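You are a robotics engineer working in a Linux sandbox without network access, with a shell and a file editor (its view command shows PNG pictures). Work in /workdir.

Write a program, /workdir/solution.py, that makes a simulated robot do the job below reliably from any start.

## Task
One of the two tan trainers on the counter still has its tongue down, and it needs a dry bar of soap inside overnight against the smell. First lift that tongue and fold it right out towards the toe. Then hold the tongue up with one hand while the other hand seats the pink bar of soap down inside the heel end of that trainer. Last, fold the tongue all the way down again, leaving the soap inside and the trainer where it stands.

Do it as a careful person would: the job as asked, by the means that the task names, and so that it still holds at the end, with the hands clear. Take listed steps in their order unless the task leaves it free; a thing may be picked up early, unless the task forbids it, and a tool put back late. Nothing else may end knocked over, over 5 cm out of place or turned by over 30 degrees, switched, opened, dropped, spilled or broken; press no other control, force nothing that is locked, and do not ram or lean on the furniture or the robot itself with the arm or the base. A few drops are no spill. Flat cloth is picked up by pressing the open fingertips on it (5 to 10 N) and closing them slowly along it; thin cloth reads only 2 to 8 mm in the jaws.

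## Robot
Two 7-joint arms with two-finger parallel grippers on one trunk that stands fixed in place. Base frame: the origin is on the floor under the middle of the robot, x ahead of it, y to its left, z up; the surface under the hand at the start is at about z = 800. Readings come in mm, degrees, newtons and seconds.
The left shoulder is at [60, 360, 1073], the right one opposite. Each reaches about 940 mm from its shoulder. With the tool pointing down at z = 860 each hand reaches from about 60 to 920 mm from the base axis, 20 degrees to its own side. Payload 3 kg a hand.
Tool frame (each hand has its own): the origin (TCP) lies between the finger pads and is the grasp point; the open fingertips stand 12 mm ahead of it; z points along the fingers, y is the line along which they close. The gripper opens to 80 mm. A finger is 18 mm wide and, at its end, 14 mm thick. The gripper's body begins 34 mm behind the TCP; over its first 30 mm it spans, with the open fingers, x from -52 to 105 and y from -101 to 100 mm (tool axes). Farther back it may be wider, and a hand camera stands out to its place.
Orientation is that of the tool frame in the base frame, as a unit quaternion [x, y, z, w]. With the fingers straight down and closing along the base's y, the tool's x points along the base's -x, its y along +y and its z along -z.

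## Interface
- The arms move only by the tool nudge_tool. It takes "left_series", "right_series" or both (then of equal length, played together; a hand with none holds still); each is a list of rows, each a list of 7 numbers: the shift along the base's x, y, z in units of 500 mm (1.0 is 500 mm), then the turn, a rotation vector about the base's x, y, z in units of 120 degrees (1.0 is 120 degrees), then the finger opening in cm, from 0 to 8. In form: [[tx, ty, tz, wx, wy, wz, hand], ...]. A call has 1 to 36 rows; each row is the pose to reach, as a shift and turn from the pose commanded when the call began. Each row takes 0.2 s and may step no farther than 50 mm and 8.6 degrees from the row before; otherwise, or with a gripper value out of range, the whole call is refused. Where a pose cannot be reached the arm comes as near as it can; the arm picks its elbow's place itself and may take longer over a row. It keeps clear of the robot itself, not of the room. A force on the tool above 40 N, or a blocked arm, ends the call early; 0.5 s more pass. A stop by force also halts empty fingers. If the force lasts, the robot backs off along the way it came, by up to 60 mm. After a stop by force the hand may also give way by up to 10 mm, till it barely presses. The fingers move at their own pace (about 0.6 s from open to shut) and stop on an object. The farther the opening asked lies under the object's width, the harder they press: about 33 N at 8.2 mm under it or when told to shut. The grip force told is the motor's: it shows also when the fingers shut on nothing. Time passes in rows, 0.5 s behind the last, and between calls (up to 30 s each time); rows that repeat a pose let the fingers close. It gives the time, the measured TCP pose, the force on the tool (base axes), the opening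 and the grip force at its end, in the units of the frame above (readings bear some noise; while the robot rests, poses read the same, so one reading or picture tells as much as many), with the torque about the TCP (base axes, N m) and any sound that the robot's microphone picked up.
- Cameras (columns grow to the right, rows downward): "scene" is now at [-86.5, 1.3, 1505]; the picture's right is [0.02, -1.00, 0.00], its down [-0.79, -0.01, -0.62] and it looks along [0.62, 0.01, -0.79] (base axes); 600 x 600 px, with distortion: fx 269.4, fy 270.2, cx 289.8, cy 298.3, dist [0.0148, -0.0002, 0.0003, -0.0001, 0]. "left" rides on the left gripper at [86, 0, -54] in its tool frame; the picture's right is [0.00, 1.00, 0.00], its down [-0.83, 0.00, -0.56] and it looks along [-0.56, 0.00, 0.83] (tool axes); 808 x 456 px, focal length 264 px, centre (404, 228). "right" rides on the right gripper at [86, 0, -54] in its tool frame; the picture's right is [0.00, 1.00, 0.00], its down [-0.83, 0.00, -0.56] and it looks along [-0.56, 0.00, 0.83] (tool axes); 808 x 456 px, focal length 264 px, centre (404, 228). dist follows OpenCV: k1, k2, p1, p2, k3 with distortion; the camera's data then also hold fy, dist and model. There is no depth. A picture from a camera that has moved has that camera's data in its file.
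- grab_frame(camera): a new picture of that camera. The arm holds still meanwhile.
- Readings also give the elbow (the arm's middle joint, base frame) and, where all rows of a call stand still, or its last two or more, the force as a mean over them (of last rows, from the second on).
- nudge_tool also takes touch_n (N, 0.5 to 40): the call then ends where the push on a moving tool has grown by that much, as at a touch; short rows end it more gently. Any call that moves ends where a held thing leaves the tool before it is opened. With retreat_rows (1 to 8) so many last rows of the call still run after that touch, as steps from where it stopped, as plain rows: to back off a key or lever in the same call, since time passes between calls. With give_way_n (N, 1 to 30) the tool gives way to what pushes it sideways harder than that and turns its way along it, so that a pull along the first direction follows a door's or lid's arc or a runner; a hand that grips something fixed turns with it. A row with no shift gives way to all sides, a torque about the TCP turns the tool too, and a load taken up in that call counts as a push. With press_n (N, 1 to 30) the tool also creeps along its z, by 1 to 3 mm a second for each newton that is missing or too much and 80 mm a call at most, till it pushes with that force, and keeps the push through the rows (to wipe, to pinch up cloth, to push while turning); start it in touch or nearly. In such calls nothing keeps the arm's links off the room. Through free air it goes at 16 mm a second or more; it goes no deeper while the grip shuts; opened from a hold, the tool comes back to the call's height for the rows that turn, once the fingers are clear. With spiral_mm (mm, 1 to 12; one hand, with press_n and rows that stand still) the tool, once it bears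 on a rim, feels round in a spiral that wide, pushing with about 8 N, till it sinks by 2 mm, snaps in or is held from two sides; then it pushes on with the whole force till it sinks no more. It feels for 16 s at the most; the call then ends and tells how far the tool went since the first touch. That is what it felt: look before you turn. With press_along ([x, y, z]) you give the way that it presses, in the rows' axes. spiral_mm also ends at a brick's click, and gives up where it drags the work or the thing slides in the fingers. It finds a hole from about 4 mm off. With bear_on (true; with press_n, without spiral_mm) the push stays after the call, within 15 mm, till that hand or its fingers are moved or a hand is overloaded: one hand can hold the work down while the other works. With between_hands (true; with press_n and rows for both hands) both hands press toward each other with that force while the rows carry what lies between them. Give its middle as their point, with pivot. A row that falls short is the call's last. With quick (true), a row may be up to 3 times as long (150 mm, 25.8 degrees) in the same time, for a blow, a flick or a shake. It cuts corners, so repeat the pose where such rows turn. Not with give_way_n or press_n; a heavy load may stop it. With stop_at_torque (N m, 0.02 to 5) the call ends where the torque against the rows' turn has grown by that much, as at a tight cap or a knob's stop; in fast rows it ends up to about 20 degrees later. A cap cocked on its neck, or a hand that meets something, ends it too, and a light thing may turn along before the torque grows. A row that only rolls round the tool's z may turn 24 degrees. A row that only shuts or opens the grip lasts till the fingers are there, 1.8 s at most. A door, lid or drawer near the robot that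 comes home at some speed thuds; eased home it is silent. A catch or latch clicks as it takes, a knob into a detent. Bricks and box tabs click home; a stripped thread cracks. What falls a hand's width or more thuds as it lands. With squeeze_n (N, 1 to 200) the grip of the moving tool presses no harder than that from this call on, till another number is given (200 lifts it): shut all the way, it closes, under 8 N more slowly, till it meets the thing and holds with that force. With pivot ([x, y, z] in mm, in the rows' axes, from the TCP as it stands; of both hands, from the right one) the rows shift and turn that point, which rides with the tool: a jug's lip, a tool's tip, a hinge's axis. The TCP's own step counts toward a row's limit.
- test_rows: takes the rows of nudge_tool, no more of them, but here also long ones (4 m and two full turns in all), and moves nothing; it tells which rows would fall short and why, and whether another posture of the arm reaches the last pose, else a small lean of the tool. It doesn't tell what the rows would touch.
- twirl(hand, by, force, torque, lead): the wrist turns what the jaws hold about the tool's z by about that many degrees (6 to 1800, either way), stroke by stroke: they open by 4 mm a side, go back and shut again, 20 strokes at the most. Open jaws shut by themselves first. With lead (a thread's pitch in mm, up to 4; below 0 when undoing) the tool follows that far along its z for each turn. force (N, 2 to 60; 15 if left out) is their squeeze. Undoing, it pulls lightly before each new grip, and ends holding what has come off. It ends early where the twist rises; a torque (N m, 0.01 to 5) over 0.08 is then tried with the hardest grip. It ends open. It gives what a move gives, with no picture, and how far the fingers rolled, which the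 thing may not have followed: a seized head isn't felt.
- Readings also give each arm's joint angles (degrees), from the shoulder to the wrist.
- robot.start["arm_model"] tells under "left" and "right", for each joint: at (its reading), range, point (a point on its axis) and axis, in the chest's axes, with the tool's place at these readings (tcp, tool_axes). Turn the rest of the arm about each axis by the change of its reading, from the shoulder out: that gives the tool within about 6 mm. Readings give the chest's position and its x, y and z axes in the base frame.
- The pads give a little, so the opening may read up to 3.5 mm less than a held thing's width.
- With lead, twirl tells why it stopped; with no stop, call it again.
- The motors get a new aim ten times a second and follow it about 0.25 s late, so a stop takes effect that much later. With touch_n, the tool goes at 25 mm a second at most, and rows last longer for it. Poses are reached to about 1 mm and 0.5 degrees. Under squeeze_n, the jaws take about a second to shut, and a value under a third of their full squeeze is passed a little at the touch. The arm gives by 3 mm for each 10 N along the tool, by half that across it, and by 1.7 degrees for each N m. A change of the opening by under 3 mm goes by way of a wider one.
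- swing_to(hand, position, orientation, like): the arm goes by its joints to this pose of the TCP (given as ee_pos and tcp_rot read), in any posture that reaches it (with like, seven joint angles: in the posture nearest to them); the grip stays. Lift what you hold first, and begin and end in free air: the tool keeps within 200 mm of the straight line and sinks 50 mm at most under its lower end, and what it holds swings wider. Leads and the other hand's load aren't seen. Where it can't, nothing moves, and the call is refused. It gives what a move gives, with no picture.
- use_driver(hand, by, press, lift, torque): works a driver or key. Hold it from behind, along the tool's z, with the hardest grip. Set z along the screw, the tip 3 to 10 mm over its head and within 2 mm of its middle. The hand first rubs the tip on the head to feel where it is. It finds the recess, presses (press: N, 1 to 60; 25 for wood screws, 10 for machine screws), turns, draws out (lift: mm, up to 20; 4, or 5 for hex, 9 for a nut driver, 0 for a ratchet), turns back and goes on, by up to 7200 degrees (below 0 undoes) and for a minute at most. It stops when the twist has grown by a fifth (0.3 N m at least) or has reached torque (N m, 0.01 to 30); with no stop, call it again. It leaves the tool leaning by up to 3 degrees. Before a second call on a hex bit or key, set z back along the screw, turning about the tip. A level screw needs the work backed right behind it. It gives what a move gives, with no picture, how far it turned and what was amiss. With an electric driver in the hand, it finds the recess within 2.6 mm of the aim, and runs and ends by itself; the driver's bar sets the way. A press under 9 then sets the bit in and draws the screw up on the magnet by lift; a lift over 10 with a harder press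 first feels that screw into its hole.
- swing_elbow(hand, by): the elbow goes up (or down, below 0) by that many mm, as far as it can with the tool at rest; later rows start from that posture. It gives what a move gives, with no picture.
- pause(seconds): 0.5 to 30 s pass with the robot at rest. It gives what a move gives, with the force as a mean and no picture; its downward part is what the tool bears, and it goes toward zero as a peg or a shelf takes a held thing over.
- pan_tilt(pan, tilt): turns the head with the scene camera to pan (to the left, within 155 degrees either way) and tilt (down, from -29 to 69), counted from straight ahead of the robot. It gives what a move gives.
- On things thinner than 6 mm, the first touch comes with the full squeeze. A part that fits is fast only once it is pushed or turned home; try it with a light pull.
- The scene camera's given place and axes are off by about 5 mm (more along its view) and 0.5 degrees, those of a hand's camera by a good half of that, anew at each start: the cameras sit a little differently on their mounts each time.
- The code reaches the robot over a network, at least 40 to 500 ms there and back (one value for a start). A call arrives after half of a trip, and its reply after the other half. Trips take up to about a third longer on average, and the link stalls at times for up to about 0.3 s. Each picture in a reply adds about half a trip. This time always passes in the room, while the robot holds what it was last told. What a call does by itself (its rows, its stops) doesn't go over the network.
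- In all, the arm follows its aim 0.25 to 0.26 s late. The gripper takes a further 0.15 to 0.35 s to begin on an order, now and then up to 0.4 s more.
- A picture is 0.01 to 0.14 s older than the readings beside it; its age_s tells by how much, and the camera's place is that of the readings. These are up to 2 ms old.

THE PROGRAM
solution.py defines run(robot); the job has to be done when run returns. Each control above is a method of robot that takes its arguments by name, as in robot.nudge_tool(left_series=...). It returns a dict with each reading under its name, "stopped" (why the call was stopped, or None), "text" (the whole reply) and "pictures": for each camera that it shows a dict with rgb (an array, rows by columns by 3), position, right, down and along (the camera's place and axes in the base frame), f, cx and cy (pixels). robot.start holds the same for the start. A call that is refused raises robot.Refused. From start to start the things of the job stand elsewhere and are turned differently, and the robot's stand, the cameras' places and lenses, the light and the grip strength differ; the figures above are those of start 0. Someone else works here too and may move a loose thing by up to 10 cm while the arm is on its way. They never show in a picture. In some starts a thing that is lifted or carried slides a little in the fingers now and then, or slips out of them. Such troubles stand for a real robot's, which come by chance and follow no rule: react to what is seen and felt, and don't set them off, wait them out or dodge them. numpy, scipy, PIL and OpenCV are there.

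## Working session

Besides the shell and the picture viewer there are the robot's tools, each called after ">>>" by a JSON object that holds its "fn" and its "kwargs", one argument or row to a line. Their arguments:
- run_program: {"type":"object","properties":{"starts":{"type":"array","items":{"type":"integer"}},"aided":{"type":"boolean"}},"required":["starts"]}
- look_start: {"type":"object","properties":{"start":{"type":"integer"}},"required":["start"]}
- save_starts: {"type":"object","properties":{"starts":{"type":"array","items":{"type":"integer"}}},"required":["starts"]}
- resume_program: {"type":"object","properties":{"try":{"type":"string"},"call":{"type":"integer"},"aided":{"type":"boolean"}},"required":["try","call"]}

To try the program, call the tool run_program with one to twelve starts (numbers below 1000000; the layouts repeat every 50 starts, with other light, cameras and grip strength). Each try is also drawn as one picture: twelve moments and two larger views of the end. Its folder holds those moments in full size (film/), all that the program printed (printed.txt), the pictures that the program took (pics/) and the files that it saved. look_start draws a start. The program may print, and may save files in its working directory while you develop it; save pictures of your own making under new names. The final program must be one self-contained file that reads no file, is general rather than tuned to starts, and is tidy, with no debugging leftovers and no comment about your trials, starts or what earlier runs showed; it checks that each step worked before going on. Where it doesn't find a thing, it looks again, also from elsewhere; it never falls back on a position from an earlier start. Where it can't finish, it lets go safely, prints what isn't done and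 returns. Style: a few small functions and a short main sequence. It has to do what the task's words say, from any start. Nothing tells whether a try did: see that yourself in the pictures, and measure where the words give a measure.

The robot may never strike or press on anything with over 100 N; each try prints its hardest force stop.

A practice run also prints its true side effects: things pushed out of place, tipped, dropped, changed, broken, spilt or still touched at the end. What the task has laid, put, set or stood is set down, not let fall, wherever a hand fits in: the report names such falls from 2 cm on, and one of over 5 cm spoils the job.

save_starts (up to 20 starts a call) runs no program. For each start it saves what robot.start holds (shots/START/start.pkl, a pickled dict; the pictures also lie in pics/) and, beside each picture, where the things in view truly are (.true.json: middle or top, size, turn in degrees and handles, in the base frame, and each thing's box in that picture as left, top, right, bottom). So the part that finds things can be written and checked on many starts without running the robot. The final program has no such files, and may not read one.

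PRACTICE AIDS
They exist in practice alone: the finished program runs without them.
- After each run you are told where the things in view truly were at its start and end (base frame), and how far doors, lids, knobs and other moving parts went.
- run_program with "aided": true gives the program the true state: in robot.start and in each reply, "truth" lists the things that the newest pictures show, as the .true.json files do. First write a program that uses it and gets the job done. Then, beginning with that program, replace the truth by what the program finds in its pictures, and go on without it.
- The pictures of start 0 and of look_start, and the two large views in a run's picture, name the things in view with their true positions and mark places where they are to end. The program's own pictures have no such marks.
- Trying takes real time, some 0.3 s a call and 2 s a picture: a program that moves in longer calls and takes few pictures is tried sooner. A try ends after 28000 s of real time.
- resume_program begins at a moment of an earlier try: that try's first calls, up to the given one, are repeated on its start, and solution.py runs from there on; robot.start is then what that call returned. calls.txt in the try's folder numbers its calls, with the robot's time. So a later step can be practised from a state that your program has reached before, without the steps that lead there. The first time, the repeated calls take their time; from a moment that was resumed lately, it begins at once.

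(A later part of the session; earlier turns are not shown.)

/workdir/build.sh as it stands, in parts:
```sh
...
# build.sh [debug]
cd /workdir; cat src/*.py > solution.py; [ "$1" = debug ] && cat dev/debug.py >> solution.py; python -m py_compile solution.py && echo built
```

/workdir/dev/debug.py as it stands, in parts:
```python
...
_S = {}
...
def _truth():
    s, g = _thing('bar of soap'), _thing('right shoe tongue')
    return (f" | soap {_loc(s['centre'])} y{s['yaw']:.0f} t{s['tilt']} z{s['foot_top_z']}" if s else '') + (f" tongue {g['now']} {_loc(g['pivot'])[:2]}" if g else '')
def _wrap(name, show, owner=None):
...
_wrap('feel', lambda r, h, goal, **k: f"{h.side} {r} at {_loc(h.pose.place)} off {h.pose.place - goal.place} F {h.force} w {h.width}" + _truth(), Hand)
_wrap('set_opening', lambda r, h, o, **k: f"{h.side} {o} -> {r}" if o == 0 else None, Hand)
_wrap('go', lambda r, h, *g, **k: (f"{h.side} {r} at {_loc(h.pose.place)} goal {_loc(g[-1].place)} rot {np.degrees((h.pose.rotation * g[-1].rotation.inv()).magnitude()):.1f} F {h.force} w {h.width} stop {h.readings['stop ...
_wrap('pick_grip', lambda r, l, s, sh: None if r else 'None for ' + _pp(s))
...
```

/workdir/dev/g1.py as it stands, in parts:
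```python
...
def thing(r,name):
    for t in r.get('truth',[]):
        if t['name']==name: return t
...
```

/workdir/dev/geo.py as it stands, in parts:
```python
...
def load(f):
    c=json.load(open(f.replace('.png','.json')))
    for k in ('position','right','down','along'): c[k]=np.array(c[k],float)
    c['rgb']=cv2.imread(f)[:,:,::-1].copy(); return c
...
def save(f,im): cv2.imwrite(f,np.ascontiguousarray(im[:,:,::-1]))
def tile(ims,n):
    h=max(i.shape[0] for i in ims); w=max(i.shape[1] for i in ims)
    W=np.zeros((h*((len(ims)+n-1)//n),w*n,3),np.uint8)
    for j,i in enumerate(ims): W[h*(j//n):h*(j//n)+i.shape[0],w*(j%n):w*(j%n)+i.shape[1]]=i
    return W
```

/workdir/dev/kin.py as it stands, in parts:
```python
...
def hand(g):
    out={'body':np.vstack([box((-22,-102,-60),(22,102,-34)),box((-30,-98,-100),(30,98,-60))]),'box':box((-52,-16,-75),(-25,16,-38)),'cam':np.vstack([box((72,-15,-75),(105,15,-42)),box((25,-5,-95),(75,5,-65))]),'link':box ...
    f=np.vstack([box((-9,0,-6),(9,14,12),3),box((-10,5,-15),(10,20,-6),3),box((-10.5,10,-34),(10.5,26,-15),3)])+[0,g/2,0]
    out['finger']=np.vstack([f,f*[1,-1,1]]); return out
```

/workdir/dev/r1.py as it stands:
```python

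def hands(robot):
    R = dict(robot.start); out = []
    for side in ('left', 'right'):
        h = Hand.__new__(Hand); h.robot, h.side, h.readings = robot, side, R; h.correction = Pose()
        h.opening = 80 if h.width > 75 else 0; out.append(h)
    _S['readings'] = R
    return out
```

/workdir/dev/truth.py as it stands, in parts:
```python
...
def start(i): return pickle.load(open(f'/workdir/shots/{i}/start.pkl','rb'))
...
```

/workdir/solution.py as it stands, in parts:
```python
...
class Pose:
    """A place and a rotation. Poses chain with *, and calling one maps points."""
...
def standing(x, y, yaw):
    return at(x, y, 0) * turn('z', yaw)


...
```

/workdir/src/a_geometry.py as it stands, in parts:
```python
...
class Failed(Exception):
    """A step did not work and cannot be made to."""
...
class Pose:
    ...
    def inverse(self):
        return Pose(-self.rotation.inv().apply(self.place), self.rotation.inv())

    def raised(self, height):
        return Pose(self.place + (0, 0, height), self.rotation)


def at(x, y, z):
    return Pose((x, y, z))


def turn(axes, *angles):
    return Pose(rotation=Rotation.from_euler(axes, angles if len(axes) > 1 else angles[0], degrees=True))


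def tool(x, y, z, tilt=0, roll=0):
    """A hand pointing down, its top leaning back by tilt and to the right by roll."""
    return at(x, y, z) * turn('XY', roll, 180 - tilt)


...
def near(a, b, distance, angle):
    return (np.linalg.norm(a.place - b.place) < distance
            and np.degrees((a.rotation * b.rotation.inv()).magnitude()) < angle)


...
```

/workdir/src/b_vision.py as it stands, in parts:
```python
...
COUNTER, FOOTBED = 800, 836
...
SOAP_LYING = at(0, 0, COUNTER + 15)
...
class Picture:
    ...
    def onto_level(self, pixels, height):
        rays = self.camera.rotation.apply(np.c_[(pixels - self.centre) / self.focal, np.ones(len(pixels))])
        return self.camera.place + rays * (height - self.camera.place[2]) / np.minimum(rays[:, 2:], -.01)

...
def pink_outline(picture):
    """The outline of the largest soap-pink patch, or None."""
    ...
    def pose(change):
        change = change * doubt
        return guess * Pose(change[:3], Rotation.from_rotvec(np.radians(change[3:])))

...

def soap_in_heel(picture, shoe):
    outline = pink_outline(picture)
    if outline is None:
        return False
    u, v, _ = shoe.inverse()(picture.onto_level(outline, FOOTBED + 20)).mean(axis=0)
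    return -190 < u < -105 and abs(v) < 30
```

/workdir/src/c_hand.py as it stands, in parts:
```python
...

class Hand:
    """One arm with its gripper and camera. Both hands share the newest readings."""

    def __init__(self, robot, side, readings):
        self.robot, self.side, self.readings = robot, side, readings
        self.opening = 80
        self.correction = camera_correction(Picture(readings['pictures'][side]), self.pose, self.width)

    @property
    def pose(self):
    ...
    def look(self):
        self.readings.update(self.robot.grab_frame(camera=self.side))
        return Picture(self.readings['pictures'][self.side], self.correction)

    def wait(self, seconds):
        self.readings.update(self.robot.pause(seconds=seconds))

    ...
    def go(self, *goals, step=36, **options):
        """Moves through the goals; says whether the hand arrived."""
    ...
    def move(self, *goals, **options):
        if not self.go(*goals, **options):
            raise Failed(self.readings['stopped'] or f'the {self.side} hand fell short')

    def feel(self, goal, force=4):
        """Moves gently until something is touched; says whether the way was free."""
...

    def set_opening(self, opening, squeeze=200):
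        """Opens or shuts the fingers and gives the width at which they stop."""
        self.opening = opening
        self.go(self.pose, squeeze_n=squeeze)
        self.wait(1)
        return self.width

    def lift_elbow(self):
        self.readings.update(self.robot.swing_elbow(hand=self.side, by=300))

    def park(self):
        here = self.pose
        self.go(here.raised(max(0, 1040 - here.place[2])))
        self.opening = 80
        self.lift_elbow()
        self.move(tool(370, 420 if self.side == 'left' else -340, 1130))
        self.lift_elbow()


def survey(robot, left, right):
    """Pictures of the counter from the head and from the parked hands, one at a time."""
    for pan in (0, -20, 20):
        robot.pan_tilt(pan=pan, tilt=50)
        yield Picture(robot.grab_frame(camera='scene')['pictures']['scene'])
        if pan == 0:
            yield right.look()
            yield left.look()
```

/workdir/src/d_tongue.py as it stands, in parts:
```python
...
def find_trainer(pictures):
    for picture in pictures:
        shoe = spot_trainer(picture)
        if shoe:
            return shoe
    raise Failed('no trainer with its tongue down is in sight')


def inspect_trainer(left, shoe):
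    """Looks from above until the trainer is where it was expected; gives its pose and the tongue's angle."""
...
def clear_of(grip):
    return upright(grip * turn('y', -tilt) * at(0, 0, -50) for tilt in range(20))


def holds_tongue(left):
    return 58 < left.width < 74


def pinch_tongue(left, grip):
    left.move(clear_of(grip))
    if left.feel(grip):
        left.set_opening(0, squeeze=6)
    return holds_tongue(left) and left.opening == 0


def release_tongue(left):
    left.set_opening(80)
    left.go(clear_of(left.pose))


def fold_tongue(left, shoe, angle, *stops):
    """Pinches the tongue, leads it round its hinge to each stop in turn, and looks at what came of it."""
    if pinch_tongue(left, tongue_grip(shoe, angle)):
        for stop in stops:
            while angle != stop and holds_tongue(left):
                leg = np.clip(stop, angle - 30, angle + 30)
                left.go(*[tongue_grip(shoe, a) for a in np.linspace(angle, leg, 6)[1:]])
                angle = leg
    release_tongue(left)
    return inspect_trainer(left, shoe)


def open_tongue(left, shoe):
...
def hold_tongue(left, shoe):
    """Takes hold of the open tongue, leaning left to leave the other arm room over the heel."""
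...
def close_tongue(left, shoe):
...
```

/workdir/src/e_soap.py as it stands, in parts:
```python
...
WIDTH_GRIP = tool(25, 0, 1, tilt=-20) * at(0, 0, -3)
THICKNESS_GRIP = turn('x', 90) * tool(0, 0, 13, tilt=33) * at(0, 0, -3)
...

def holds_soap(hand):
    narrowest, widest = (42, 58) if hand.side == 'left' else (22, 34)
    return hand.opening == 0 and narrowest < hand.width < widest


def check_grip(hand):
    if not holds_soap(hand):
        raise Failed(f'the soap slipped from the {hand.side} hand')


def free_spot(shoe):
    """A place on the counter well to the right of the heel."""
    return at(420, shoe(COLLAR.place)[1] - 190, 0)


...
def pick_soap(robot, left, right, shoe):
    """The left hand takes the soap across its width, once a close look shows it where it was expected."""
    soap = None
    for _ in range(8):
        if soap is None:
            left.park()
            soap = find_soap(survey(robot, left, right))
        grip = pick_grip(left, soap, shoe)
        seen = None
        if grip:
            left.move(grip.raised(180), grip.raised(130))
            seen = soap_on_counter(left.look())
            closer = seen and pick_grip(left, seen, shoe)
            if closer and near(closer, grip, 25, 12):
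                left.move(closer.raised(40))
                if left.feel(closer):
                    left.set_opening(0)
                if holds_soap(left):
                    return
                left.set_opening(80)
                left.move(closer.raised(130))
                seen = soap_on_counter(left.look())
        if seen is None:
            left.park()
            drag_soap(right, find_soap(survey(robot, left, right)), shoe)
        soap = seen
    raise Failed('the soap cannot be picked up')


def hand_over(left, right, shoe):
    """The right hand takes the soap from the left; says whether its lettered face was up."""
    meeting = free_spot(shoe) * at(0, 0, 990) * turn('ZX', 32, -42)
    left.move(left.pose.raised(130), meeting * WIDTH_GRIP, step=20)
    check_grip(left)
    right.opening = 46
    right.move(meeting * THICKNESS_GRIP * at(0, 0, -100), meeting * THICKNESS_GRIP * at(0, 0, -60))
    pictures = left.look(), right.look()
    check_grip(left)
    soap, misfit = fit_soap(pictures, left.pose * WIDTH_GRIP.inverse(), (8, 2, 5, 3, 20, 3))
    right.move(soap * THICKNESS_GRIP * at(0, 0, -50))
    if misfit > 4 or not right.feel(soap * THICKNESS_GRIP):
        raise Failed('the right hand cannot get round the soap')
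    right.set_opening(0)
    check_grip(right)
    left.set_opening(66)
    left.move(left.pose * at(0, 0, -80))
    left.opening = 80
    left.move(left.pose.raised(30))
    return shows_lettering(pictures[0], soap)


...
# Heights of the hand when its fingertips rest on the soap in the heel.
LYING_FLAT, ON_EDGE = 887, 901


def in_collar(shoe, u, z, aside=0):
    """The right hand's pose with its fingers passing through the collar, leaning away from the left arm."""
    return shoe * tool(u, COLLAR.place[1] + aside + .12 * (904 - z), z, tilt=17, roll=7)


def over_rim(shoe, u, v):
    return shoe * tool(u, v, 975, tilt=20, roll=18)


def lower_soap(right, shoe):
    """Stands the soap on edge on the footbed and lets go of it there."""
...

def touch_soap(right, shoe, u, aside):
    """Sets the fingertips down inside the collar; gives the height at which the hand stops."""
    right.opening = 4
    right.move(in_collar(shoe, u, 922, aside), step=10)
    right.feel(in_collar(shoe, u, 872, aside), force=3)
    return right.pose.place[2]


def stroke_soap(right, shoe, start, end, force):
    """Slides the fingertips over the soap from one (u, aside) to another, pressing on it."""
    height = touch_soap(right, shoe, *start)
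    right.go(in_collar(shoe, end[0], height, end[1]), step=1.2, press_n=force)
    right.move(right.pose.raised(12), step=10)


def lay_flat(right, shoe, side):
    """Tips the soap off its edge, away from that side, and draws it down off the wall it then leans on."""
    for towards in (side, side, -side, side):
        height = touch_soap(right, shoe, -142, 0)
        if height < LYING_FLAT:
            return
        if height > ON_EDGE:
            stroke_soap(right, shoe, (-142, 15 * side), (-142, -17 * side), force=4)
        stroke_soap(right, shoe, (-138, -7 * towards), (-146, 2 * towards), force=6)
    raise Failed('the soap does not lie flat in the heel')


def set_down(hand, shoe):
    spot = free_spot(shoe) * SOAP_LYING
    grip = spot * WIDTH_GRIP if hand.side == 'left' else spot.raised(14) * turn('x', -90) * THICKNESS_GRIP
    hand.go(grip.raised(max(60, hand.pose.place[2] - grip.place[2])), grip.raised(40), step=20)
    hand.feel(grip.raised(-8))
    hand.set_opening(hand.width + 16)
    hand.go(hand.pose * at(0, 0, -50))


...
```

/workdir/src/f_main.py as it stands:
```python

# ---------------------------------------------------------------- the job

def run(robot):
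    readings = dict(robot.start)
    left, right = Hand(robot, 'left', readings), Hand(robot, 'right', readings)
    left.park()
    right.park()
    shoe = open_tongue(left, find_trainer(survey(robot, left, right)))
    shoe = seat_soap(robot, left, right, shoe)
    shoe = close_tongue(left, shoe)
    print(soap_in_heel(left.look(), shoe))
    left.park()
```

```bash
cd /workdir && python - <<'E'
def sub(f,a,b):
    s=open(f).read(); assert s.count(a)==1,(f,a,s.count(a)); open(f,'w').write(s.replace(a,b))
def cut(f,a,b,new):
    s=open(f).read(); i=s.index(a); j=s.index(b,i) if b else len(s); open(f,'w').write(s[:i]+new+s[j:])
H='src/c_hand.py'
sub(H,'''class Hand:
''','''# The widths that the fingers read on each thing.
WIDTHS = {'tongue': (58, 74), 'soap width': (42, 58), 'soap thickness': (22, 34)}


class Hand:
''')
sub(H,"        self.opening = 80\n        self.correction","        self.opening, self.load = 80, None\n        self.correction")
cut(H,"    def set_opening","def survey",'''    def set_opening(self, opening, squeeze=200):
        self.opening, self.load = opening, None
        self.go(self.pose, squeeze_n=squeeze)
        self.wait(1)

    def grip(self, thing, squeeze=200):
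        self.set_opening(0, squeeze)
        self.load = thing

    def holds(self, thing):
        narrowest, widest = WIDTHS[thing]
        return self.load == thing and narrowest < self.width < widest

    def check(self, thing):
        if not self.holds(thing):
            raise Failed(f'the {self.side} hand has lost its grip')

    def lift_elbow(self):
        self.readings.update(self.robot.swing_elbow(hand=self.side, by=300))

    def park(self):
        """Takes the empty hand up and out of the way, with the elbow high."""
        if self.load:
            self.set_opening(80)
        if self.pose.place[2] < 1030:
            self.go(self.pose.raised(1040 - self.pose.place[2]))
        self.opening = 80
        spot = tool(370, 420 if self.side == 'left' else -340, 1130)
        if not near(self.pose, spot, 10, 5):
            self.lift_elbow()
            self.go(spot)
            self.lift_elbow()


''')
T='src/d_tongue.py'
cut(T,"def holds_tongue","def release_tongue",'''def pinch_tongue(left, grip):
    left.move(clear_of(grip))
    if left.feel(grip):
        left.grip('tongue', squeeze=6)
    return left.holds('tongue')


''')
sub(T,"and holds_tongue(left):","and left.holds('tongue'):")
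S='src/e_soap.py'
cut(S,"def holds_soap","def free_spot","")
sub(S,'''                    left.set_opening(0)
                if holds_soap(left):''','''                    left.grip('soap width')
                if left.holds('soap width'):''')
s=open(S).read().replace("check_grip(left)","left.check('soap width')").replace("check_grip(right)","right.check('soap thickness')").replace("right.set_opening(0)","right.grip('soap thickness')"); open(S,'w').write(s)
cut(S,"def touch_soap","def stroke_soap",'''def touch_soap(right, shoe, u, aside):
    """Sets the fingertips down inside the collar; gives the height at which the hand stops."""
    right.opening = 4
    right.move(in_collar(shoe, u, max(922, right.pose.place[2]), aside), step=10)
    right.feel(in_collar(shoe, u, 872, aside), force=3)
    return right.pose.place[2]


''')
cut(S,"def set_down",None,'''def set_down(hand, grip):
    """Lowers the held soap until it rests on the counter, near the given pose of the hand."""
    hand.go(grip.raised(max(60, hand.pose.place[2] - grip.place[2])), grip.raised(40), step=20)
    hand.feel(grip.raised(-8))
    hand.set_opening(hand.width + 16)
    hand.go(hand.pose * at(0, 0, -50))


def let_go(left, right, shoe):
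    """Frees both hands, wherever they are, and parks them. Soap that is still held is set down."""
    spot = free_spot(shoe) * SOAP_LYING
    right.wait(.5)
    if left.holds('soap width') and right.load:
        right.set_opening(46)
    if near(right.pose, in_collar(shoe, -142, 925), 70, 20):
        right.go(in_collar(shoe, -142, 950), over_rim(shoe, -142, -8), over_rim(shoe, -150, -200), step=15)
    elif near(right.pose, left.pose, 120, 180) and not right.holds('soap thickness'):
        right.go(right.pose * at(0, 0, -70))
    if left.load == 'tongue':
        release_tongue(left)
    if left.holds('soap width'):
        right.park()
        set_down(left, spot * WIDTH_GRIP)
    left.park()
    if right.holds('soap thickness'):
        set_down(right, spot.raised(14) * turn('x', -90) * THICKNESS_GRIP)
    right.park()


def work_at_heel(left, right, shoe, lying_at, side):
    """With the tongue held up, brings the soap to lie flat in the heel: from the hand, or from where it lies."""
    shoe = hold_tongue(left, shoe)
    if lying_at is None:
        lower_soap(right, shoe)
    else:
        right.opening = 4
        right.move(over_rim(shoe, -150, -200), over_rim(shoe, -142, -8))
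        right.feel(in_collar(shoe, -142, 950))
        if lying_at > HEEL_END:
            stroke_soap(right, shoe, (-120, 0), (-150, 0), force=4)
    lay_flat(right, shoe, side)
    left.check('tongue')


def seat_soap(robot, left, right, shoe):
    """Brings the soap into the heel, going on from what is seen whenever a step has gone wrong."""
    flat, face_up = False, True
    for _ in range(9):
        shoe, _ = inspect_trainer(left, shoe)
        lying_at = soap_in_trainer(left.look(), shoe)
        if flat and lying_at is not None and lying_at <= HEEL_END:
            return shoe
        try:
            if lying_at is None:
                pick_soap(robot, left, right, shoe)
                face_up = hand_over(left, right, shoe)
            work_at_heel(left, right, shoe, lying_at, 1 if face_up else -1)
            flat = True
        except (Failed, robot.Refused) as trouble:
            print(f'Looking at the soap again: {trouble}.')
            flat = False
        let_go(left, right, shoe)
    raise Failed('the soap does not get into the heel')
''')
sub(S,'''LYING_FLAT, ON_EDGE = 887, 901
''','''LYING_FLAT, ON_EDGE = 887, 901
# The soap's middle is to lie at least this far back.
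HEEL_END = -125
''')
cut('src/b_vision.py',"def soap_in_heel",None,'''def soap_in_trainer(picture, shoe):
    """How far along the trainer the soap lies inside it, or None."""
    outline = pink_outline(picture)
    if outline is None:
        return None
    spots = shoe.inverse()(picture.onto_level(outline, FOOTBED + 22))
    u, v, _ = (spots.min(axis=0) + spots.max(axis=0)) / 2
    return u if -190 < u < 0 and abs(v) < 35 else None
''')
open('src/f_main.py','w').write('''

# ---------------------------------------------------------------- the job

def run(robot):
    readings = dict(robot.start)
    left, right = Hand(robot, 'left', readings), Hand(robot, 'right', readings)
    steps = ['folding the tongue out', 'seating the soap in the heel', 'folding the tongue down over the soap']
    try:
        left.park()
        right.park()
        shoe = open_tongue(left, find_trainer(survey(robot, left, right)))
        steps.pop(0)
        shoe = seat_soap(robot, left, right, shoe)
        steps.pop(0)
        shoe = close_tongue(left, shoe)
        if soap_in_trainer(left.look(), shoe) is None:
            raise Failed('the soap no longer shows in the heel')
        print('Done: the soap lies in the heel and the tongue is down.')
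    except (Failed, robot.Refused) as trouble:
        print(f'Not done: {"; ".join(steps)} ({trouble}).')
    left.park()
    right.park()
''')
sub('dev/debug.py','''_wrap('set_opening', lambda r, h, o, **k: f"{h.side} {o} -> {r}" if o == 0 else None, Hand)''','''_wrap('grip', lambda r, h, o, **k: f"{h.side} {o} -> {h.width}", Hand)
_wrap('soap_in_trainer', lambda r, *a: f"{r if r is None else round(r, 1)}" + _truth())''')
sub('dev/debug.py',"h.readings['text'][:200]","''")
sub('dev/r1.py',"h.opening = 80 if h.width > 75 else 0; out.append(h)","h.opening = 80 if h.width > 75 else 0; out.append(h)\n        h.load = None if h.opening else 'tongue' if h.width > 58 else 'soap width' if h.width > 40 else 'soap thickness'")
E
grep -n "holds_soap\|holds_tongue\|check_grip\|soap_in_heel" src/*.py; ./build.sh debug
```

```text
built
```

>>> {"fn": "run_program", "kwargs": {
  "starts": [3,35,49],
  "aided": true
}}

```text
start 3: the program ran to its end; ended at 269 s after 155 calls; force stops 0; side effects: none; picture: runs/035_start3/film.png
truly, at the start (base frame, mm): right shoe tongue middle [652.0, 64.0, 904.0], turned to -0.0 degrees (shut 0.0, open 160.0); bar of soap middle [480.0, -172.0, 815.0], turned -98.0 degrees; inside of the right trainer top [645.0, 61.0, 836.0], turned 8.0 degrees; left tan trainer middle [661.0, 192.0, 861.0], turned 10.0 degrees; tile cleaner bottle trigger middle [847.0, -306.0, 1025.0], turned to -0.0 degrees (shut 0.0, open 20.0); shoelace middle [583.0, -191.0, 802.0]; right tan trainer middle [644.0, 63.0, 861.0], turned 8.0 degrees; toothbrush middle [688.0, 338.0, 863.0], turned 51.0 degrees; left shoe tongue middle [786.0, 214.0, 892.0], turned to 159.7 degrees (shut 0.0, open 160.0); shoelace middle [582.0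, -336.0, 802.0]; dial middle [720.0, -350.0, 848.0], turned to 0.0 degrees (shut 0.0, open 355.0); clear plastic box middle [697.0, 336.0, 830.0], turned -78.0 degrees; sponge middle [750.0, -265.0, 816.0]; kitchen timer middle [720.0, -350.0, 817.0], turned -100.0 degrees; clear lid middle [696.0, 341.0, 802.0], turned -78.0 degrees; bottle cap middle [904.0, 126.0, 1028.0], turned -140.0 degrees
truly, at the end (base frame, mm): right shoe tongue middle [651.0, 66.0, 904.0], turned to -0.0 degrees (shut 0.0, open 160.0); bar of soap middle [566.0, 51.0, 851.0], turned -179.0 degrees; inside of the right trainer top [644.0, 62.0, 836.0], turned 8.0 degrees; dryer door middle [596.0, -606.0, 1022.0], turned to 0.0 degrees (shut 0.0, open 115.0); shoelace middle [582.0, -336.0, 802.0]; shoelace middle [583.0, -191.0, 802.0]; toothbrush middle [688.0, 338.0, 863.0], turned 51.0 degrees
truly, parts that move: right shoe tongue turns from 0 (shut) to 160 (open) degrees: -0 at the start, -0 to 160 on the way, -0 at the end; tile cleaner bottle trigger turns from 0 (shut) to 20 (open) degrees: -0 at the start, -0 to -0 on the way, -0 at the end; left shoe tongue turns from 0 (shut) to 160 (open) degrees: 159.7 at the start, 159.7 to 159.7 on the way, 159.7 at the end; dial turns from 0 (shut) to 355 (open) degrees: 0 at the start, 0 to 0 on the way, 0 at the end; dryer door turns from 0 (shut) to 115 (open) degrees: 0 at the start, 0 to 0 on the way, 0 at the end
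Done: the soap lies in the heel and the tongue is down.

start 35: the program ran to its end; ended at 346 s after 224 calls; force stops 0; side effects: none; picture: runs/035_start35/film.png
truly, at the start (base frame, mm): right shoe tongue middle [602.0, 115.0, 904.0], turned to -0.0 degrees (shut 0.0, open 160.0); bar of soap middle [558.0, -26.0, 815.0], turned 14.0 degrees; inside of the right trainer top [595.0, 111.0, 836.0], turned 8.0 degrees; tile cleaner bottle trigger middle [797.0, -256.0, 1025.0], turned to -0.0 degrees (shut 0.0, open 20.0); toothbrush middle [638.0, 388.0, 863.0], turned 51.0 degrees; left shoe tongue middle [736.0, 264.0, 892.0], turned to 159.7 degrees (shut 0.0, open 160.0); clear plastic box middle [647.0, 387.0, 830.0], turned -78.0 degrees; bottle cap middle [854.0, 176.0, 1028.0], turned -140.0 degrees; left tan trainer middle [611.0, 242.0, 861.0], turned 10.0 degrees; clear lid middle [646.0, 391.0, 802.0], turned -78.0 degrees; shoelace middle [533.0, -141.0, 802.0]; bottle cap middle [942.0, 217.0, 1118.0], turned -125.0 degrees; sponge middle [700.0, -215.0, 816.0]; dial middle [670.0, -300.0, 848.0], turned to 0.0 degrees (shut 0.0, open 355.0); spray head middle [769.0, 683.0, 1105.0], turned to 0.0 degrees (shut -25.0, open 30.0); right tan trainer middle [594.0, 113.0, 861.0], turned 8.0 degrees
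truly, at the end (base frame, mm): right shoe tongue middle [600.0, 114.0, 904.0], turned to -0.0 degrees (shut 0.0, open 160.0); bar of soap middle [526.0, 103.0, 850.0], turned 4.0 degrees; inside of the right trainer top [593.0, 111.0, 836.0], turned 9.0 degrees; dryer door middle [546.0, -556.0, 1022.0], turned to 0.0 degrees (shut 0.0, open 115.0); shoelace middle [532.0, -285.0, 802.0]; toothbrush middle [638.0, 388.0, 863.0], turned 51.0 degrees; clear plastic box middle [647.0, 387.0, 830.0], turned -78.0 degrees; dial middle [670.0, -300.0, 848.0], turned to 0.0 degrees (shut 0.0, open 355.0); left tan trainer middle [611.0, 242.0, 861.0], turned 10.0 degrees; shoelace middle [533.0, -141.0, 802.0]; clear lid middle [646.0, 391.0, 802.0], turned -78.0 degrees; kitchen timer middle [670.0, -300.0, 817.0], turned -100.0 degrees; tile cleaner bottle trigger middle [797.0, -256.0, 1025.0], turned to -0.0 degrees (shut 0.0, open 20.0); dryer heat knob middle [547.0, -625.0, 836.0], turned to 0.0 degrees (shut 0.0, open 90.0)
truly, parts that move: right shoe tongue turns from 0 (shut) to 160 (open) degrees: -0 at the start, -0 to 160 on the way, -0 at the end; tile cleaner bottle trigger turns from 0 (shut) to 20 (open) degrees: -0 at the start, -0 to -0 on the way, -0 at the end; left shoe tongue turns from 0 (shut) to 160 (open) degrees: 159.7 at the start, 159.7 to 159.7 on the way, 159.7 at the end; dial turns from 0 (shut) to 355 (open) degrees: 0 at the start, 0 to 0 on the way, 0 at the end; spray head turns from -25 (shut) to 30 (open) degrees: 0 at the start, 0 to 0 on the way, 0 at the end; dryer door turns from 0 (shut) to 115 (open) degrees: 0 at the start, 0 to 0 on the way, 0 at the end; dryer heat knob turns from 0 (shut) to 90 (open) degrees: 0 at the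 start, 0 to 0 on the way, 0 at the end
Looking at the soap again: stopped in row 9 (left hand): the held thing left the tool; the commanded pose is now the measured one.
Done: the soap lies in the heel and the tongue is down.

start 49: the program ran to its end; ended at 249 s after 153 calls; force stops 0; side effects: none; picture: runs/035_start49/film.png
truly, at the start (base frame, mm): right shoe tongue middle [541.0, 24.0, 904.0], turned to -0.0 degrees (shut 0.0, open 160.0); bar of soap middle [399.0, -162.0, 815.0], turned 88.0 degrees; inside of the right trainer top [534.0, 21.0, 836.0], turned 4.0 degrees; toothbrush middle [688.0, 338.0, 863.0], turned 51.0 degrees; left tan trainer middle [661.0, 192.0, 861.0], turned 10.0 degrees; left shoe tongue middle [786.0, 214.0, 892.0], turned to 159.7 degrees (shut 0.0, open 160.0); clear plastic box middle [697.0, 336.0, 830.0], turned -78.0 degrees; clear lid middle [696.0, 341.0, 802.0], turned -78.0 degrees; tile cleaner bottle trigger middle [847.0, -306.0, 1025.0], turned to -0.0 degrees (shut 0.0, open 20.0); bottle cap middle [904.0, 126.0, 1028.0], turned -140.0 degrees; right tan trainer middle [533.0, 23.0, 861.0], turned 4.0 degrees; dryer door middle [596.0, -606.0, 1022.0], turned to 0.0 degrees (shut 0.0, open 115.0); shoelace middle [583.0, -191.0, 802.0]; shoelace middle [582.0, -336.0, 802.0]; dial middle [720.0, -350.0, 848.0], turned to 0.0 degrees (shut 0.0, open 355.0); spray head middle [819.0, 633.0, 1105.0], turned to 0.0 degrees (shut -25.0, open 30.0)
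truly, at the end (base frame, mm): right shoe tongue middle [541.0, 24.0, 904.0], turned to -0.0 degrees (shut 0.0, open 160.0); bar of soap middle [465.0, 20.0, 850.0], turned -1.0 degrees; inside of the right trainer top [534.0, 21.0, 836.0], turned 3.0 degrees; dryer door middle [596.0, -606.0, 1022.0], turned to 0.0 degrees (shut 0.0, open 115.0); shoelace middle [582.0, -336.0, 802.0]; shoelace middle [583.0, -191.0, 802.0]; toothbrush middle [688.0, 338.0, 863.0], turned 51.0 degrees; dial middle [720.0, -350.0, 848.0], turned to 0.0 degrees (shut 0.0, open 355.0)
truly, parts that move: right shoe tongue turns from 0 (shut) to 160 (open) degrees: -0 at the start, -0 to 159.1 on the way, -0 at the end; left shoe tongue turns from 0 (shut) to 160 (open) degrees: 159.7 at the start, 159.7 to 159.7 on the way, 159.7 at the end; tile cleaner bottle trigger turns from 0 (shut) to 20 (open) degrees: -0 at the start, -0 to -0 on the way, -0 at the end; dryer door turns from 0 (shut) to 115 (open) degrees: 0 at the start, 0 to 0 on the way, 0 at the end; dial turns from 0 (shut) to 355 (open) degrees: 0 at the start, 0 to 0 on the way, 0 at the end; spray head turns from -25 (shut) to 30 (open) degrees: 0 at the start, 0 to 0 on the way, 0 at the end
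Done: the soap lies in the heel and the tongue is down.
```

```bash
cd /workdir && cp -r src dev/src_035; for s in 3 35 49; do grep -v '^left_\|^right_' runs/035_start$s/trace.txt | sed -n '/hand_over done/,$p' | sed -E 's/ off \[[^]]*\]//; s/ F \[[^]]*\]//; s/ goal \[[^]]*\] rot [0-9.]*//; s/ z\[[0-9., ]*\]//; s/\.0\b//g; s/ stop None//; s/  */ /g' | grep 'feel right\|go \|soap_in\|grip\|lift_elbow right\|lettering' | cut -c1-150; echo; done; grep -h "lift_elbow" runs/035_*/trace.txt | awk -F'[][]' '{split($4,a,","); if (a[1]>100 || a[1]<-100) print}'
```

```text
 115 grip left tongue -> 65.2
 124 feel right True at [-140, -8.1, 949.5] w 28.4 | soap [-143.4, -6.3, 937] y-167 t85 tongue 152.3 [-0.2, 1.7]
 133 feel right False at [-139.6, -0.7, 890.9] w 28.4 | soap [-143.5, 0.8, 878] y-167 t86 tongue 152.3 [-0.2, 1.7]
 147 feel right False at [-141.5, -2.7, 906.4] w 3.7 | soap [-144.4, 1.9, 864] y-171 t95 tongue 152.2 [-1.4, 0.8]
 155 feel right False at [-142, 12.3, 908.3] w 3.7 | soap [-144.4, 1.9, 864] y-172 t95 tongue 152.2 [-1.4, 0.8]
 162 go right True at [-141.3, -19.9, 904.1] w 3.7 | soap [-143.2, -12.4, 858] y-179 t44 tongue 152.2 [-1.4, 0.8]
 172 feel right False at [-137.5, -6, 880.5] w 4.1 | soap [-139.8, -9.8, 850] y-179 t5 tongue 152.2 [-1.4, 0.8]
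 175 go right True at [-143.3, 1.7, 880.8] w 4.1 | soap [-145, -3.1, 851] y-178 t6 tongue 152.2 [-1.4, 0.8]
 186 feel right False at [-143, -0, 881.1] w 3.8 | soap [-146.1, -3.9, 851] y-179 t5 tongue 152.3 [-1.4, 0.8]
 207 lift_elbow right [130.4, -344.3, 1389.2] [65, -3, -43, 134, 21, 26, 0] None
 211 lift_elbow right [-103, -453.3, 1342.6] [23, -48, -16, 150, -12, 77, 16] None
 211 let_go done | soap [-146.1, -3.9, 851] y-179 t5 tongue 152.2 [-1.4, 0.8]
 214 soap_in_trainer -145.5 | soap [-146.1, -2.8, 851] y-179 t5 tongue 152.2 [-1.3, -0.3]
 229 grip left tongue -> 66.7
 259 soap_in_trainer -144.5 | soap [-145.2, -3.2, 851] y-179 t5 tongue -0 [-0.5, 0.8]

 204 grip left tongue -> 65.5
 212 feel right True at [-141.7, -7.9, 949.3] w 27.8 | soap [-146.8, -6, 934] y12 t79 tongue 152.3 [-0.6, -0.7]
 221 feel right False at [-140.5, -0.7, 889] w 27.8 | soap [-145.8, 1, 874] y11 t80 tongue 152.4 [-0.6, -0.7]
 233 feel right False at [-141.7, -3.8, 907] w 3.6 | soap [-147, 0.1, 864] y4 t85 tongue 152.3 [-0.6, -0.7]
 240 feel right False at [-142.6, 12.5, 908.4] w 4 | soap [-147, 0.1, 864] y4 t85 tongue 152.3 [-0.6, -0.7]
 246 go right True at [-138.9, -19.3, 901.6] w 4.2 | soap [-143.7, -12.5, 859] y1 t34 tongue 152.3 [-0.6, -0.7]
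 258 feel right False at [-138.3, -6.9, 879.6] w 4.2 | soap [-136.2, -2.4, 850] y2 t9 tongue 152.3 [-0.6, -0.7]
 261 go right True at [-141.8, 0.7, 879.9] w 4.3 | soap [-137.1, -1.3, 850] y2 t8 tongue 152.4 [-0.6, -0.7]
 271 feel right False at [-141.5, -0.4, 880.6] w 3.8 | soap [-137.2, -2.3, 850] y1 t8 tongue 152.4 [-0.6, -0.7]
 290 lift_elbow right [101.4, -334.7, 1395.3] [25, -6, 4, 139, 24, 24, 4] None
 293 lift_elbow right [-103.5, -393.1, 1352.3] [9, -46, -4, 150, -3, 76, 7] None
 293 let_go done | soap [-137.1, -1.3, 850] y1 t8 tongue 152.4 [-0.6, -0.7]
 296 soap_in_trainer -136.8 | soap [-137.2, 0.6, 850] y1 t8 tongue 152.4 [-0.7, 0]
 311 grip left tongue -> 67
 339 soap_in_trainer -134.9 | soap [-134.3, 0.8, 850] y4 t5 tongue -0 [-0.7, -0.1]

 106 grip left tongue -> 65.6
 114 feel right True at [-141.4, -8.4, 950.4] w 28 | soap [-144.3, -6.8, 936] y7 t79 tongue 151.4 [-0.7, -1]
 120 feel right False at [-142.3, -0.7, 886.9] w 27.9 | soap [-145.8, 1.3, 873] y7 t80 tongue 151.5 [-1.8, -1.9]
 136 feel right False at [-141.9, -3.7, 906.8] w 3.7 | soap [-147.8, 1.4, 864] y5 t84 tongue 151.3 [-1.8, -1.9]
 144 feel right False at [-141.6, 12, 908] w 3.7 | soap [-147.8, 1.4, 864] y5 t84 tongue 151.3 [-1.8, -1.9]
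 150 go right True at [-140.7, -19.8, 903.2] w 3.7 | soap [-145.6, -12.7, 858] y-4 t31 tongue 151.3 [-1.8, -1.9]
 160 feel right False at [-138.6, -6.6, 879.7] w 3.7 | soap [-140.1, -4, 850] y-5 t8 tongue 151.3 [-1.8, -1.9]
 162 go right True at [-142.1, 0.2, 880] w 4.3 | soap [-140.1, -3, 850] y-5 t8 tongue 151.4 [-1.8, -1.9]
 172 feel right False at [-141.1, -0.1, 880.6] w 3.7 | soap [-140, -2, 850] y-4 t8 tongue 151.4 [-1.7, -0.9]
 192 lift_elbow right [3.1, -381, 1395] [23, -25, 1, 158, 24, 24, 4] None
 195 lift_elbow right [-108.4, -377.7, 1353.4] [5, -46, -1, 150, -1, 75, 4] None
 195 let_go done | soap [-140, -2, 850] y-4 t8 tongue 151.4 [-1.7, -0.9]
 199 soap_in_trainer -138.6 | soap [-138.9, -1.5, 850] y-4 t8 tongue 151.4 [-0.6, 0.4]
 213 grip left tongue -> 66.8
 241 soap_in_trainer -136.5 | soap [-135.6, 0.3, 850] y-1 t5 tongue -0 [-0.5, 0.1]

  184 lift_elbow left [256.2, 232.7, 1302.4] [-138, -32, 154, 82, 32, 72, 11] None
  190 lift_elbow left [-108.1, 452.4, 1336.8] [-161, 49, 157, 149, -18, 79, 7] None
  249 lift_elbow left [-111.5, 448.9, 1338.9] [-162, 49, 157, 149, -17, 78, 7] None
```

View /workdir/runs/035_start49/film.png

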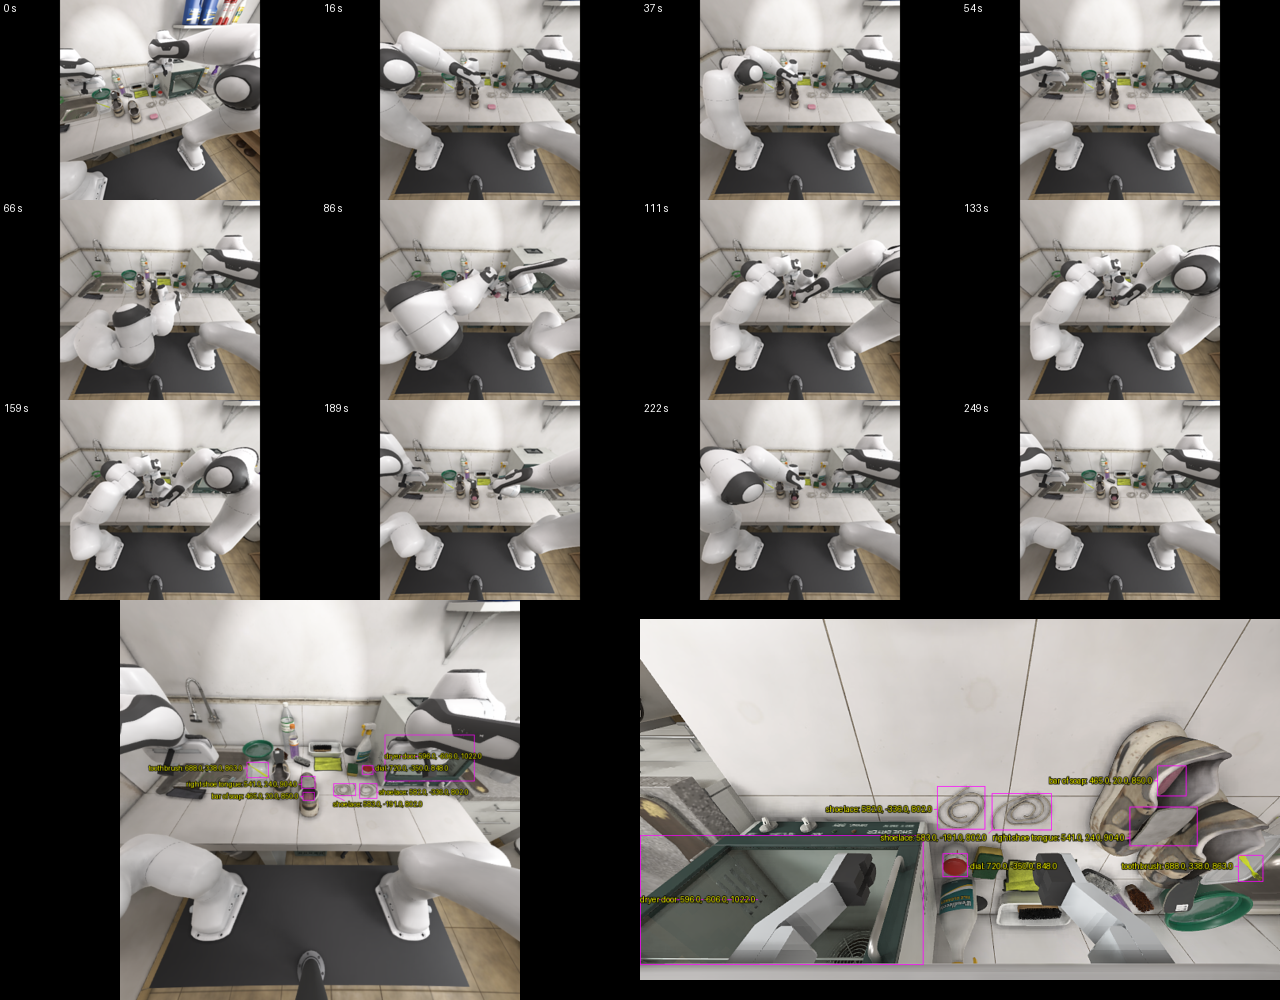

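```bash
cd /workdir && sed -i 's/(-138, -7 \* towards), (-146, 2 \* towards)/(-137, -7 * towards), (-149, 2 * towards)/' src/e_soap.py && awk '$2>113 && $2<123' runs/035_start3/calls.txt; grep fit_trainer runs/035_start3/trace.txt | sed -n 3p | cut -c1-70; cat > dev/r2.py <<'E'

def run(robot):
    left,right=hands(robot); _S['left'],_S['right']=left,right
    st=__import__('pickle').load(open('/workdir/shots/3/start.pkl','rb')) if False else None
    shoe=_S['shoe']=standing(*SHOE)
    left.correction=Pose((1.24,2.89,2.44))
    right.move(over_rim(shoe,-141,V-12).raised(DZ),step=15)
    right.opening=34; right.go(over_rim(shoe,-141,V).raised(DZ),step=6); right.wait(2)
    right.opening=0; right.go(right.pose); right.wait(1); right.look()
    print('dropped',_truth())
    let_go(left,right,shoe)
    try: seat_soap(robot,left,right,shoe)
    except Failed as e: print('FAILED',e)
    print('end',_truth()); left.park()
SHOE=(710,73,8); V=-40; DZ=0
E
cat > dev/ex.sh <<'E'
#!/bin/sh
cd /workdir; cat src/*.py dev/debug.py dev/r1.py dev/r2.py > solution.py
E
chmod +x dev/ex.sh; dev/ex.sh; cat > dev/ts.sh <<'E'
#!/bin/sh
# compact trace: ts.sh run_start [pattern] [width]
grep -v 'lift_elbow' /workdir/runs/$1/trace.txt | grep -E "${2:-.}" | sed -E 's/ off \[[^]]*\]//; s/ F \[[^]]*\]//; s/ goal \[[^]]*\] rot [0-9.]*//; s/ z\[[0-9., ]*\]//; s/\.0\b//g; s/ stop None//; s/ vs guess \[[^]]*\] \[[^]]*\]//; s/; the commanded pose is now the measured one//; s/([0-9])\.[0-9]+/\1/g; s/, /,/g; s/  */ /g' | cut -c1-${3:-150}
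E
chmod +x dev/ts.sh
```

```text
66 114.8 s pause
67 117.3 s nudge_tool
68 117.7 s grab_frame
69 120.6 s nudge_tool
70 121.8 s pause
   49 fit_trainer [711.4, 74.4, 0.0] yaw 7.2 angle 152 | soap [-260.5,
```

```bash
cd /workdir && grep fit_trainer runs/035_start3/trace.txt | sed -n '3,4p' | cut -c1-70; sed -i "s/^SHOE=.*/SHOE=(711.4,74.4,7.2); V=-40; DZ=0/; /pickle/d" dev/r2.py; dev/ex.sh
```

```text
   49 fit_trainer [711.4, 74.4, 0.0] yaw 7.2 angle 152 | soap [-260.5,
  101 fit_trainer [711.4, 74.4, 0.0] yaw 7.3 angle 152 | soap [-316.1,
```

>>> {"fn": "resume_program", "kwargs": {
  "try": "035_start3",
  "call": 68,
  "aided": true
}}

```text
start 3: the program ran to its end; ended at 963 s after 440 calls; force stops 0; side effects: soap bar tipped; soap bar was dropped, not set down; picture: runs/036_start3/film.png
truly, at the start (base frame, mm): right shoe tongue middle [652.0, 64.0, 904.0], turned to -0.0 degrees (shut 0.0, open 160.0); bar of soap middle [480.0, -172.0, 815.0], turned -98.0 degrees; inside of the right trainer top [645.0, 61.0, 836.0], turned 8.0 degrees; left tan trainer middle [661.0, 192.0, 861.0], turned 10.0 degrees; tile cleaner bottle trigger middle [847.0, -306.0, 1025.0], turned to -0.0 degrees (shut 0.0, open 20.0); shoelace middle [583.0, -191.0, 802.0]; right tan trainer middle [644.0, 63.0, 861.0], turned 8.0 degrees; toothbrush middle [688.0, 338.0, 863.0], turned 51.0 degrees; left shoe tongue middle [786.0, 214.0, 892.0], turned to 159.7 degrees (shut 0.0, open 160.0); shoelace middle [582.0, -336.0, 802.0]; dial middle [720.0, -350.0, 848.0], turned to 0.0 degrees (shut 0.0, open 355.0); clear plastic box middle [697.0, 336.0, 830.0], turned -78.0 degrees; sponge middle [750.0, -265.0, 816.0]; kitchen timer middle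 [720.0, -350.0, 817.0], turned -100.0 degrees; clear lid middle [696.0, 341.0, 802.0], turned -78.0 degrees; bottle cap middle [904.0, 126.0, 1028.0], turned -140.0 degrees
truly, at the end (base frame, mm): right shoe tongue middle [766.0, 91.0, 898.0], turned to 154.7 degrees (shut 0.0, open 160.0); bar of soap middle [642.0, 75.0, 857.0], turned -161.0 degrees; dryer door middle [596.0, -606.0, 1022.0], turned to 0.0 degrees (shut 0.0, open 115.0); shoelace middle [582.0, -336.0, 802.0]; shoelace middle [583.0, -191.0, 802.0]; toothbrush middle [688.0, 338.0, 863.0], turned 51.0 degrees; dial middle [720.0, -350.0, 848.0], turned to 0.0 degrees (shut 0.0, open 355.0)
truly, parts that move: right shoe tongue turns from 0 (shut) to 160 (open) degrees: -0 at the start, -0 to 160 on the way, 154.7 at the end; tile cleaner bottle trigger turns from 0 (shut) to 20 (open) degrees: -0 at the start, -0 to -0 on the way, -0 at the end; left shoe tongue turns from 0 (shut) to 160 (open) degrees: 159.7 at the start, 159.7 to 159.7 on the way, 159.7 at the end; dial turns from 0 (shut) to 355 (open) degrees: 0 at the start, 0 to 0 on the way, 0 at the end; dryer door turns from 0 (shut) to 115 (open) degrees: 0 at the start, 0 to 0 on the way, 0 at the end
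dropped  | soap [-110.0, -5.7, 877.0] y-80 t79 z[827.0, 926.0] tongue 152.1 [-1.3, 0.8]
FAILED the soap does not get into the heel
end  | soap [-65.4, 6.3, 857.0] y-161 t95 z[825.0, 890.0] tongue 154.7 [-1.2, 1.7]
```

```bash
cd /workdir && dev/ts.sh 036_start3 'feel right|go |soap_in|RAISED' 120 | head -34; ls runs/036_start3/pics | head -20; python - <<'E'
import sys,glob; sys.path.insert(0,'dev'); import geo,cv2
f=sorted(glob.glob('runs/036_start3/pics/*left.png'))
g=sorted(glob.glob('runs/036_start3/pics/*right.png'))
geo.save('/tmp/a.png',geo.tile([geo.load(x)['rgb'][:,200:600] for x in (g[-1],f[1],f[-1])],3))
E
```

```text
 157 let_go done | soap [-111,-5,877] y-85 t79 tongue 152 [-1,0]
 161 soap_in_trainer -99 | soap [-110,-5,877] y-85 t79 tongue 152 [-0,-0]
 186 feel right True at [-142,-9,950] w 4 | soap [-110,-5,877] y-84 t79 tongue 152 [-0,0]
 194 feel right False at [-120,-6,932] w 4 | soap [-109,-5,877] y-85 t78 tongue 152 [-0,0]
 200 go right True at [-147,-6,928] w 4 | soap [-123,-5,877] y-133 t91 tongue 152 [-0,0]
 209 feel right False at [-141,-5,931] w 4 | soap [-126,-8,877] y-133 t90 tongue 152 [-0,0]
 214 feel right False at [-142,8,932] w 4 | soap [-127,-1,877] y-150 t98 tongue 152 [-0,0]
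 220 go right True at [-140,-23,927] w 4 | soap [-120,-11,876] y-135 t83 tongue 152 [-0,0]
 232 feel right False at [-137,-11,907] w 4 | soap [-136,-7,863] y-156 t94 tongue 152 [-0,0]
 236 go right True at [-147,-0,908] w 4 | soap [-141,-2,865] y-157 t107 tongue 152 [-0,0]
 245 feel right False at [-141,-3,907] w 4 | soap [-126,-2,862] y-162 t95 tongue 152 [-0,0]
 262 feel right False at [-142,13,886] w 4 | soap [-88,4,859] y-164 t95 tongue 152 [-0,0]
 268 go right True at [-138,-13,874] w 3 | soap [-83,0,860] y-160 t94 tongue 153 [-2,-1]
 279 feel right False at [-136,-6,876] w 4 | soap [-81,-0,859] y-159 t94 tongue 152 [-1,-1]
 283 go right True at [-143,-0,876] w 4 | soap [-83,1,859] y-161 t95 tongue 153 [-3,-1]
 294 feel right False at [-140,0,876] w 4 | soap [-82,1,858] y-161 t95 tongue 152 [-1,-0]
 319 let_go done | soap [-82,1,858] y-161 t95 tongue 152 [-1,-0]
 323 soap_in_trainer -78 | soap [-80,3,858] y-161 t95 tongue 152 [-0,0]
 349 feel right True at [-143,-6,950] w 4 | soap [-80,4,858] y-160 t95 tongue 152 [-0,0]
 363 feel right False at [-119,-0,881] w 4 | soap [-65,6,857] y-162 t95 tongue 152 [-0,0]
 369 go right True at [-144,1,876] w 4 | soap [-68,5,861] y-162 t95 tongue 159 [-4,0]
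 381 feel right False at [-141,0,876] w 4 | soap [-66,6,857] y-162 t95 tongue 152 [-0,0]
 405 let_go done | soap [-66,6,857] y-162 t95 tongue 152 [-0,0]
 408 soap_in_trainer -63 | soap [-66,5,857] y-162 t95 tongue 152 [-0,-0]
 432 feel right True at [-142,-7,950] w 4 | soap [-65,6,857] y-162 t95 tongue 152 [-1,0]
 443 feel right False at [-119,-1,880] w 4 | soap [-65,6,857] y-162 t95 tongue 152 [-0,0]
 449 go right True at [-143,0,876] w 4 | soap [-68,5,861] y-162 t95 tongue 158 [-3,-0]
 461 feel right False at [-141,0,876] w 4 | soap [-65,6,857] y-162 t95 tongue 152 [-1,1]
 485 let_go done | soap [-65,6,857] y-162 t95 tongue 152 [-1,1]
 488 soap_in_trainer -63 | soap [-65,5,857] y-162 t95 tongue 152 [-0,0]
 513 feel right True at [-141,-7,950] w 4 | soap [-65,5,857] y-162 t95 tongue 152 [-0,0]
 524 feel right False at [-120,-0,881] w 4 | soap [-65,5,857] y-162 t95 tongue 152 [-0,0]
 530 go right True at [-143,0,876] w 4 | soap [-68,5,861] y-163 t95 tongue 158 [-3,-1]
 541 feel right False at [-142,1,877] w 4 | soap [-65,5,857] y-162 t95 tongue 153 [-0,0]
087_right.json
087_right.png
095_right.json
095_right.png
115_left.json
115_left.png
116_left.json
116_left.png
118_left.json
118_left.png
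218_left.json
218_left.png
219_left.json
219_left.png
221_left.json
221_left.png
265_left.json
265_left.png
266_left.json
266_left.png
```

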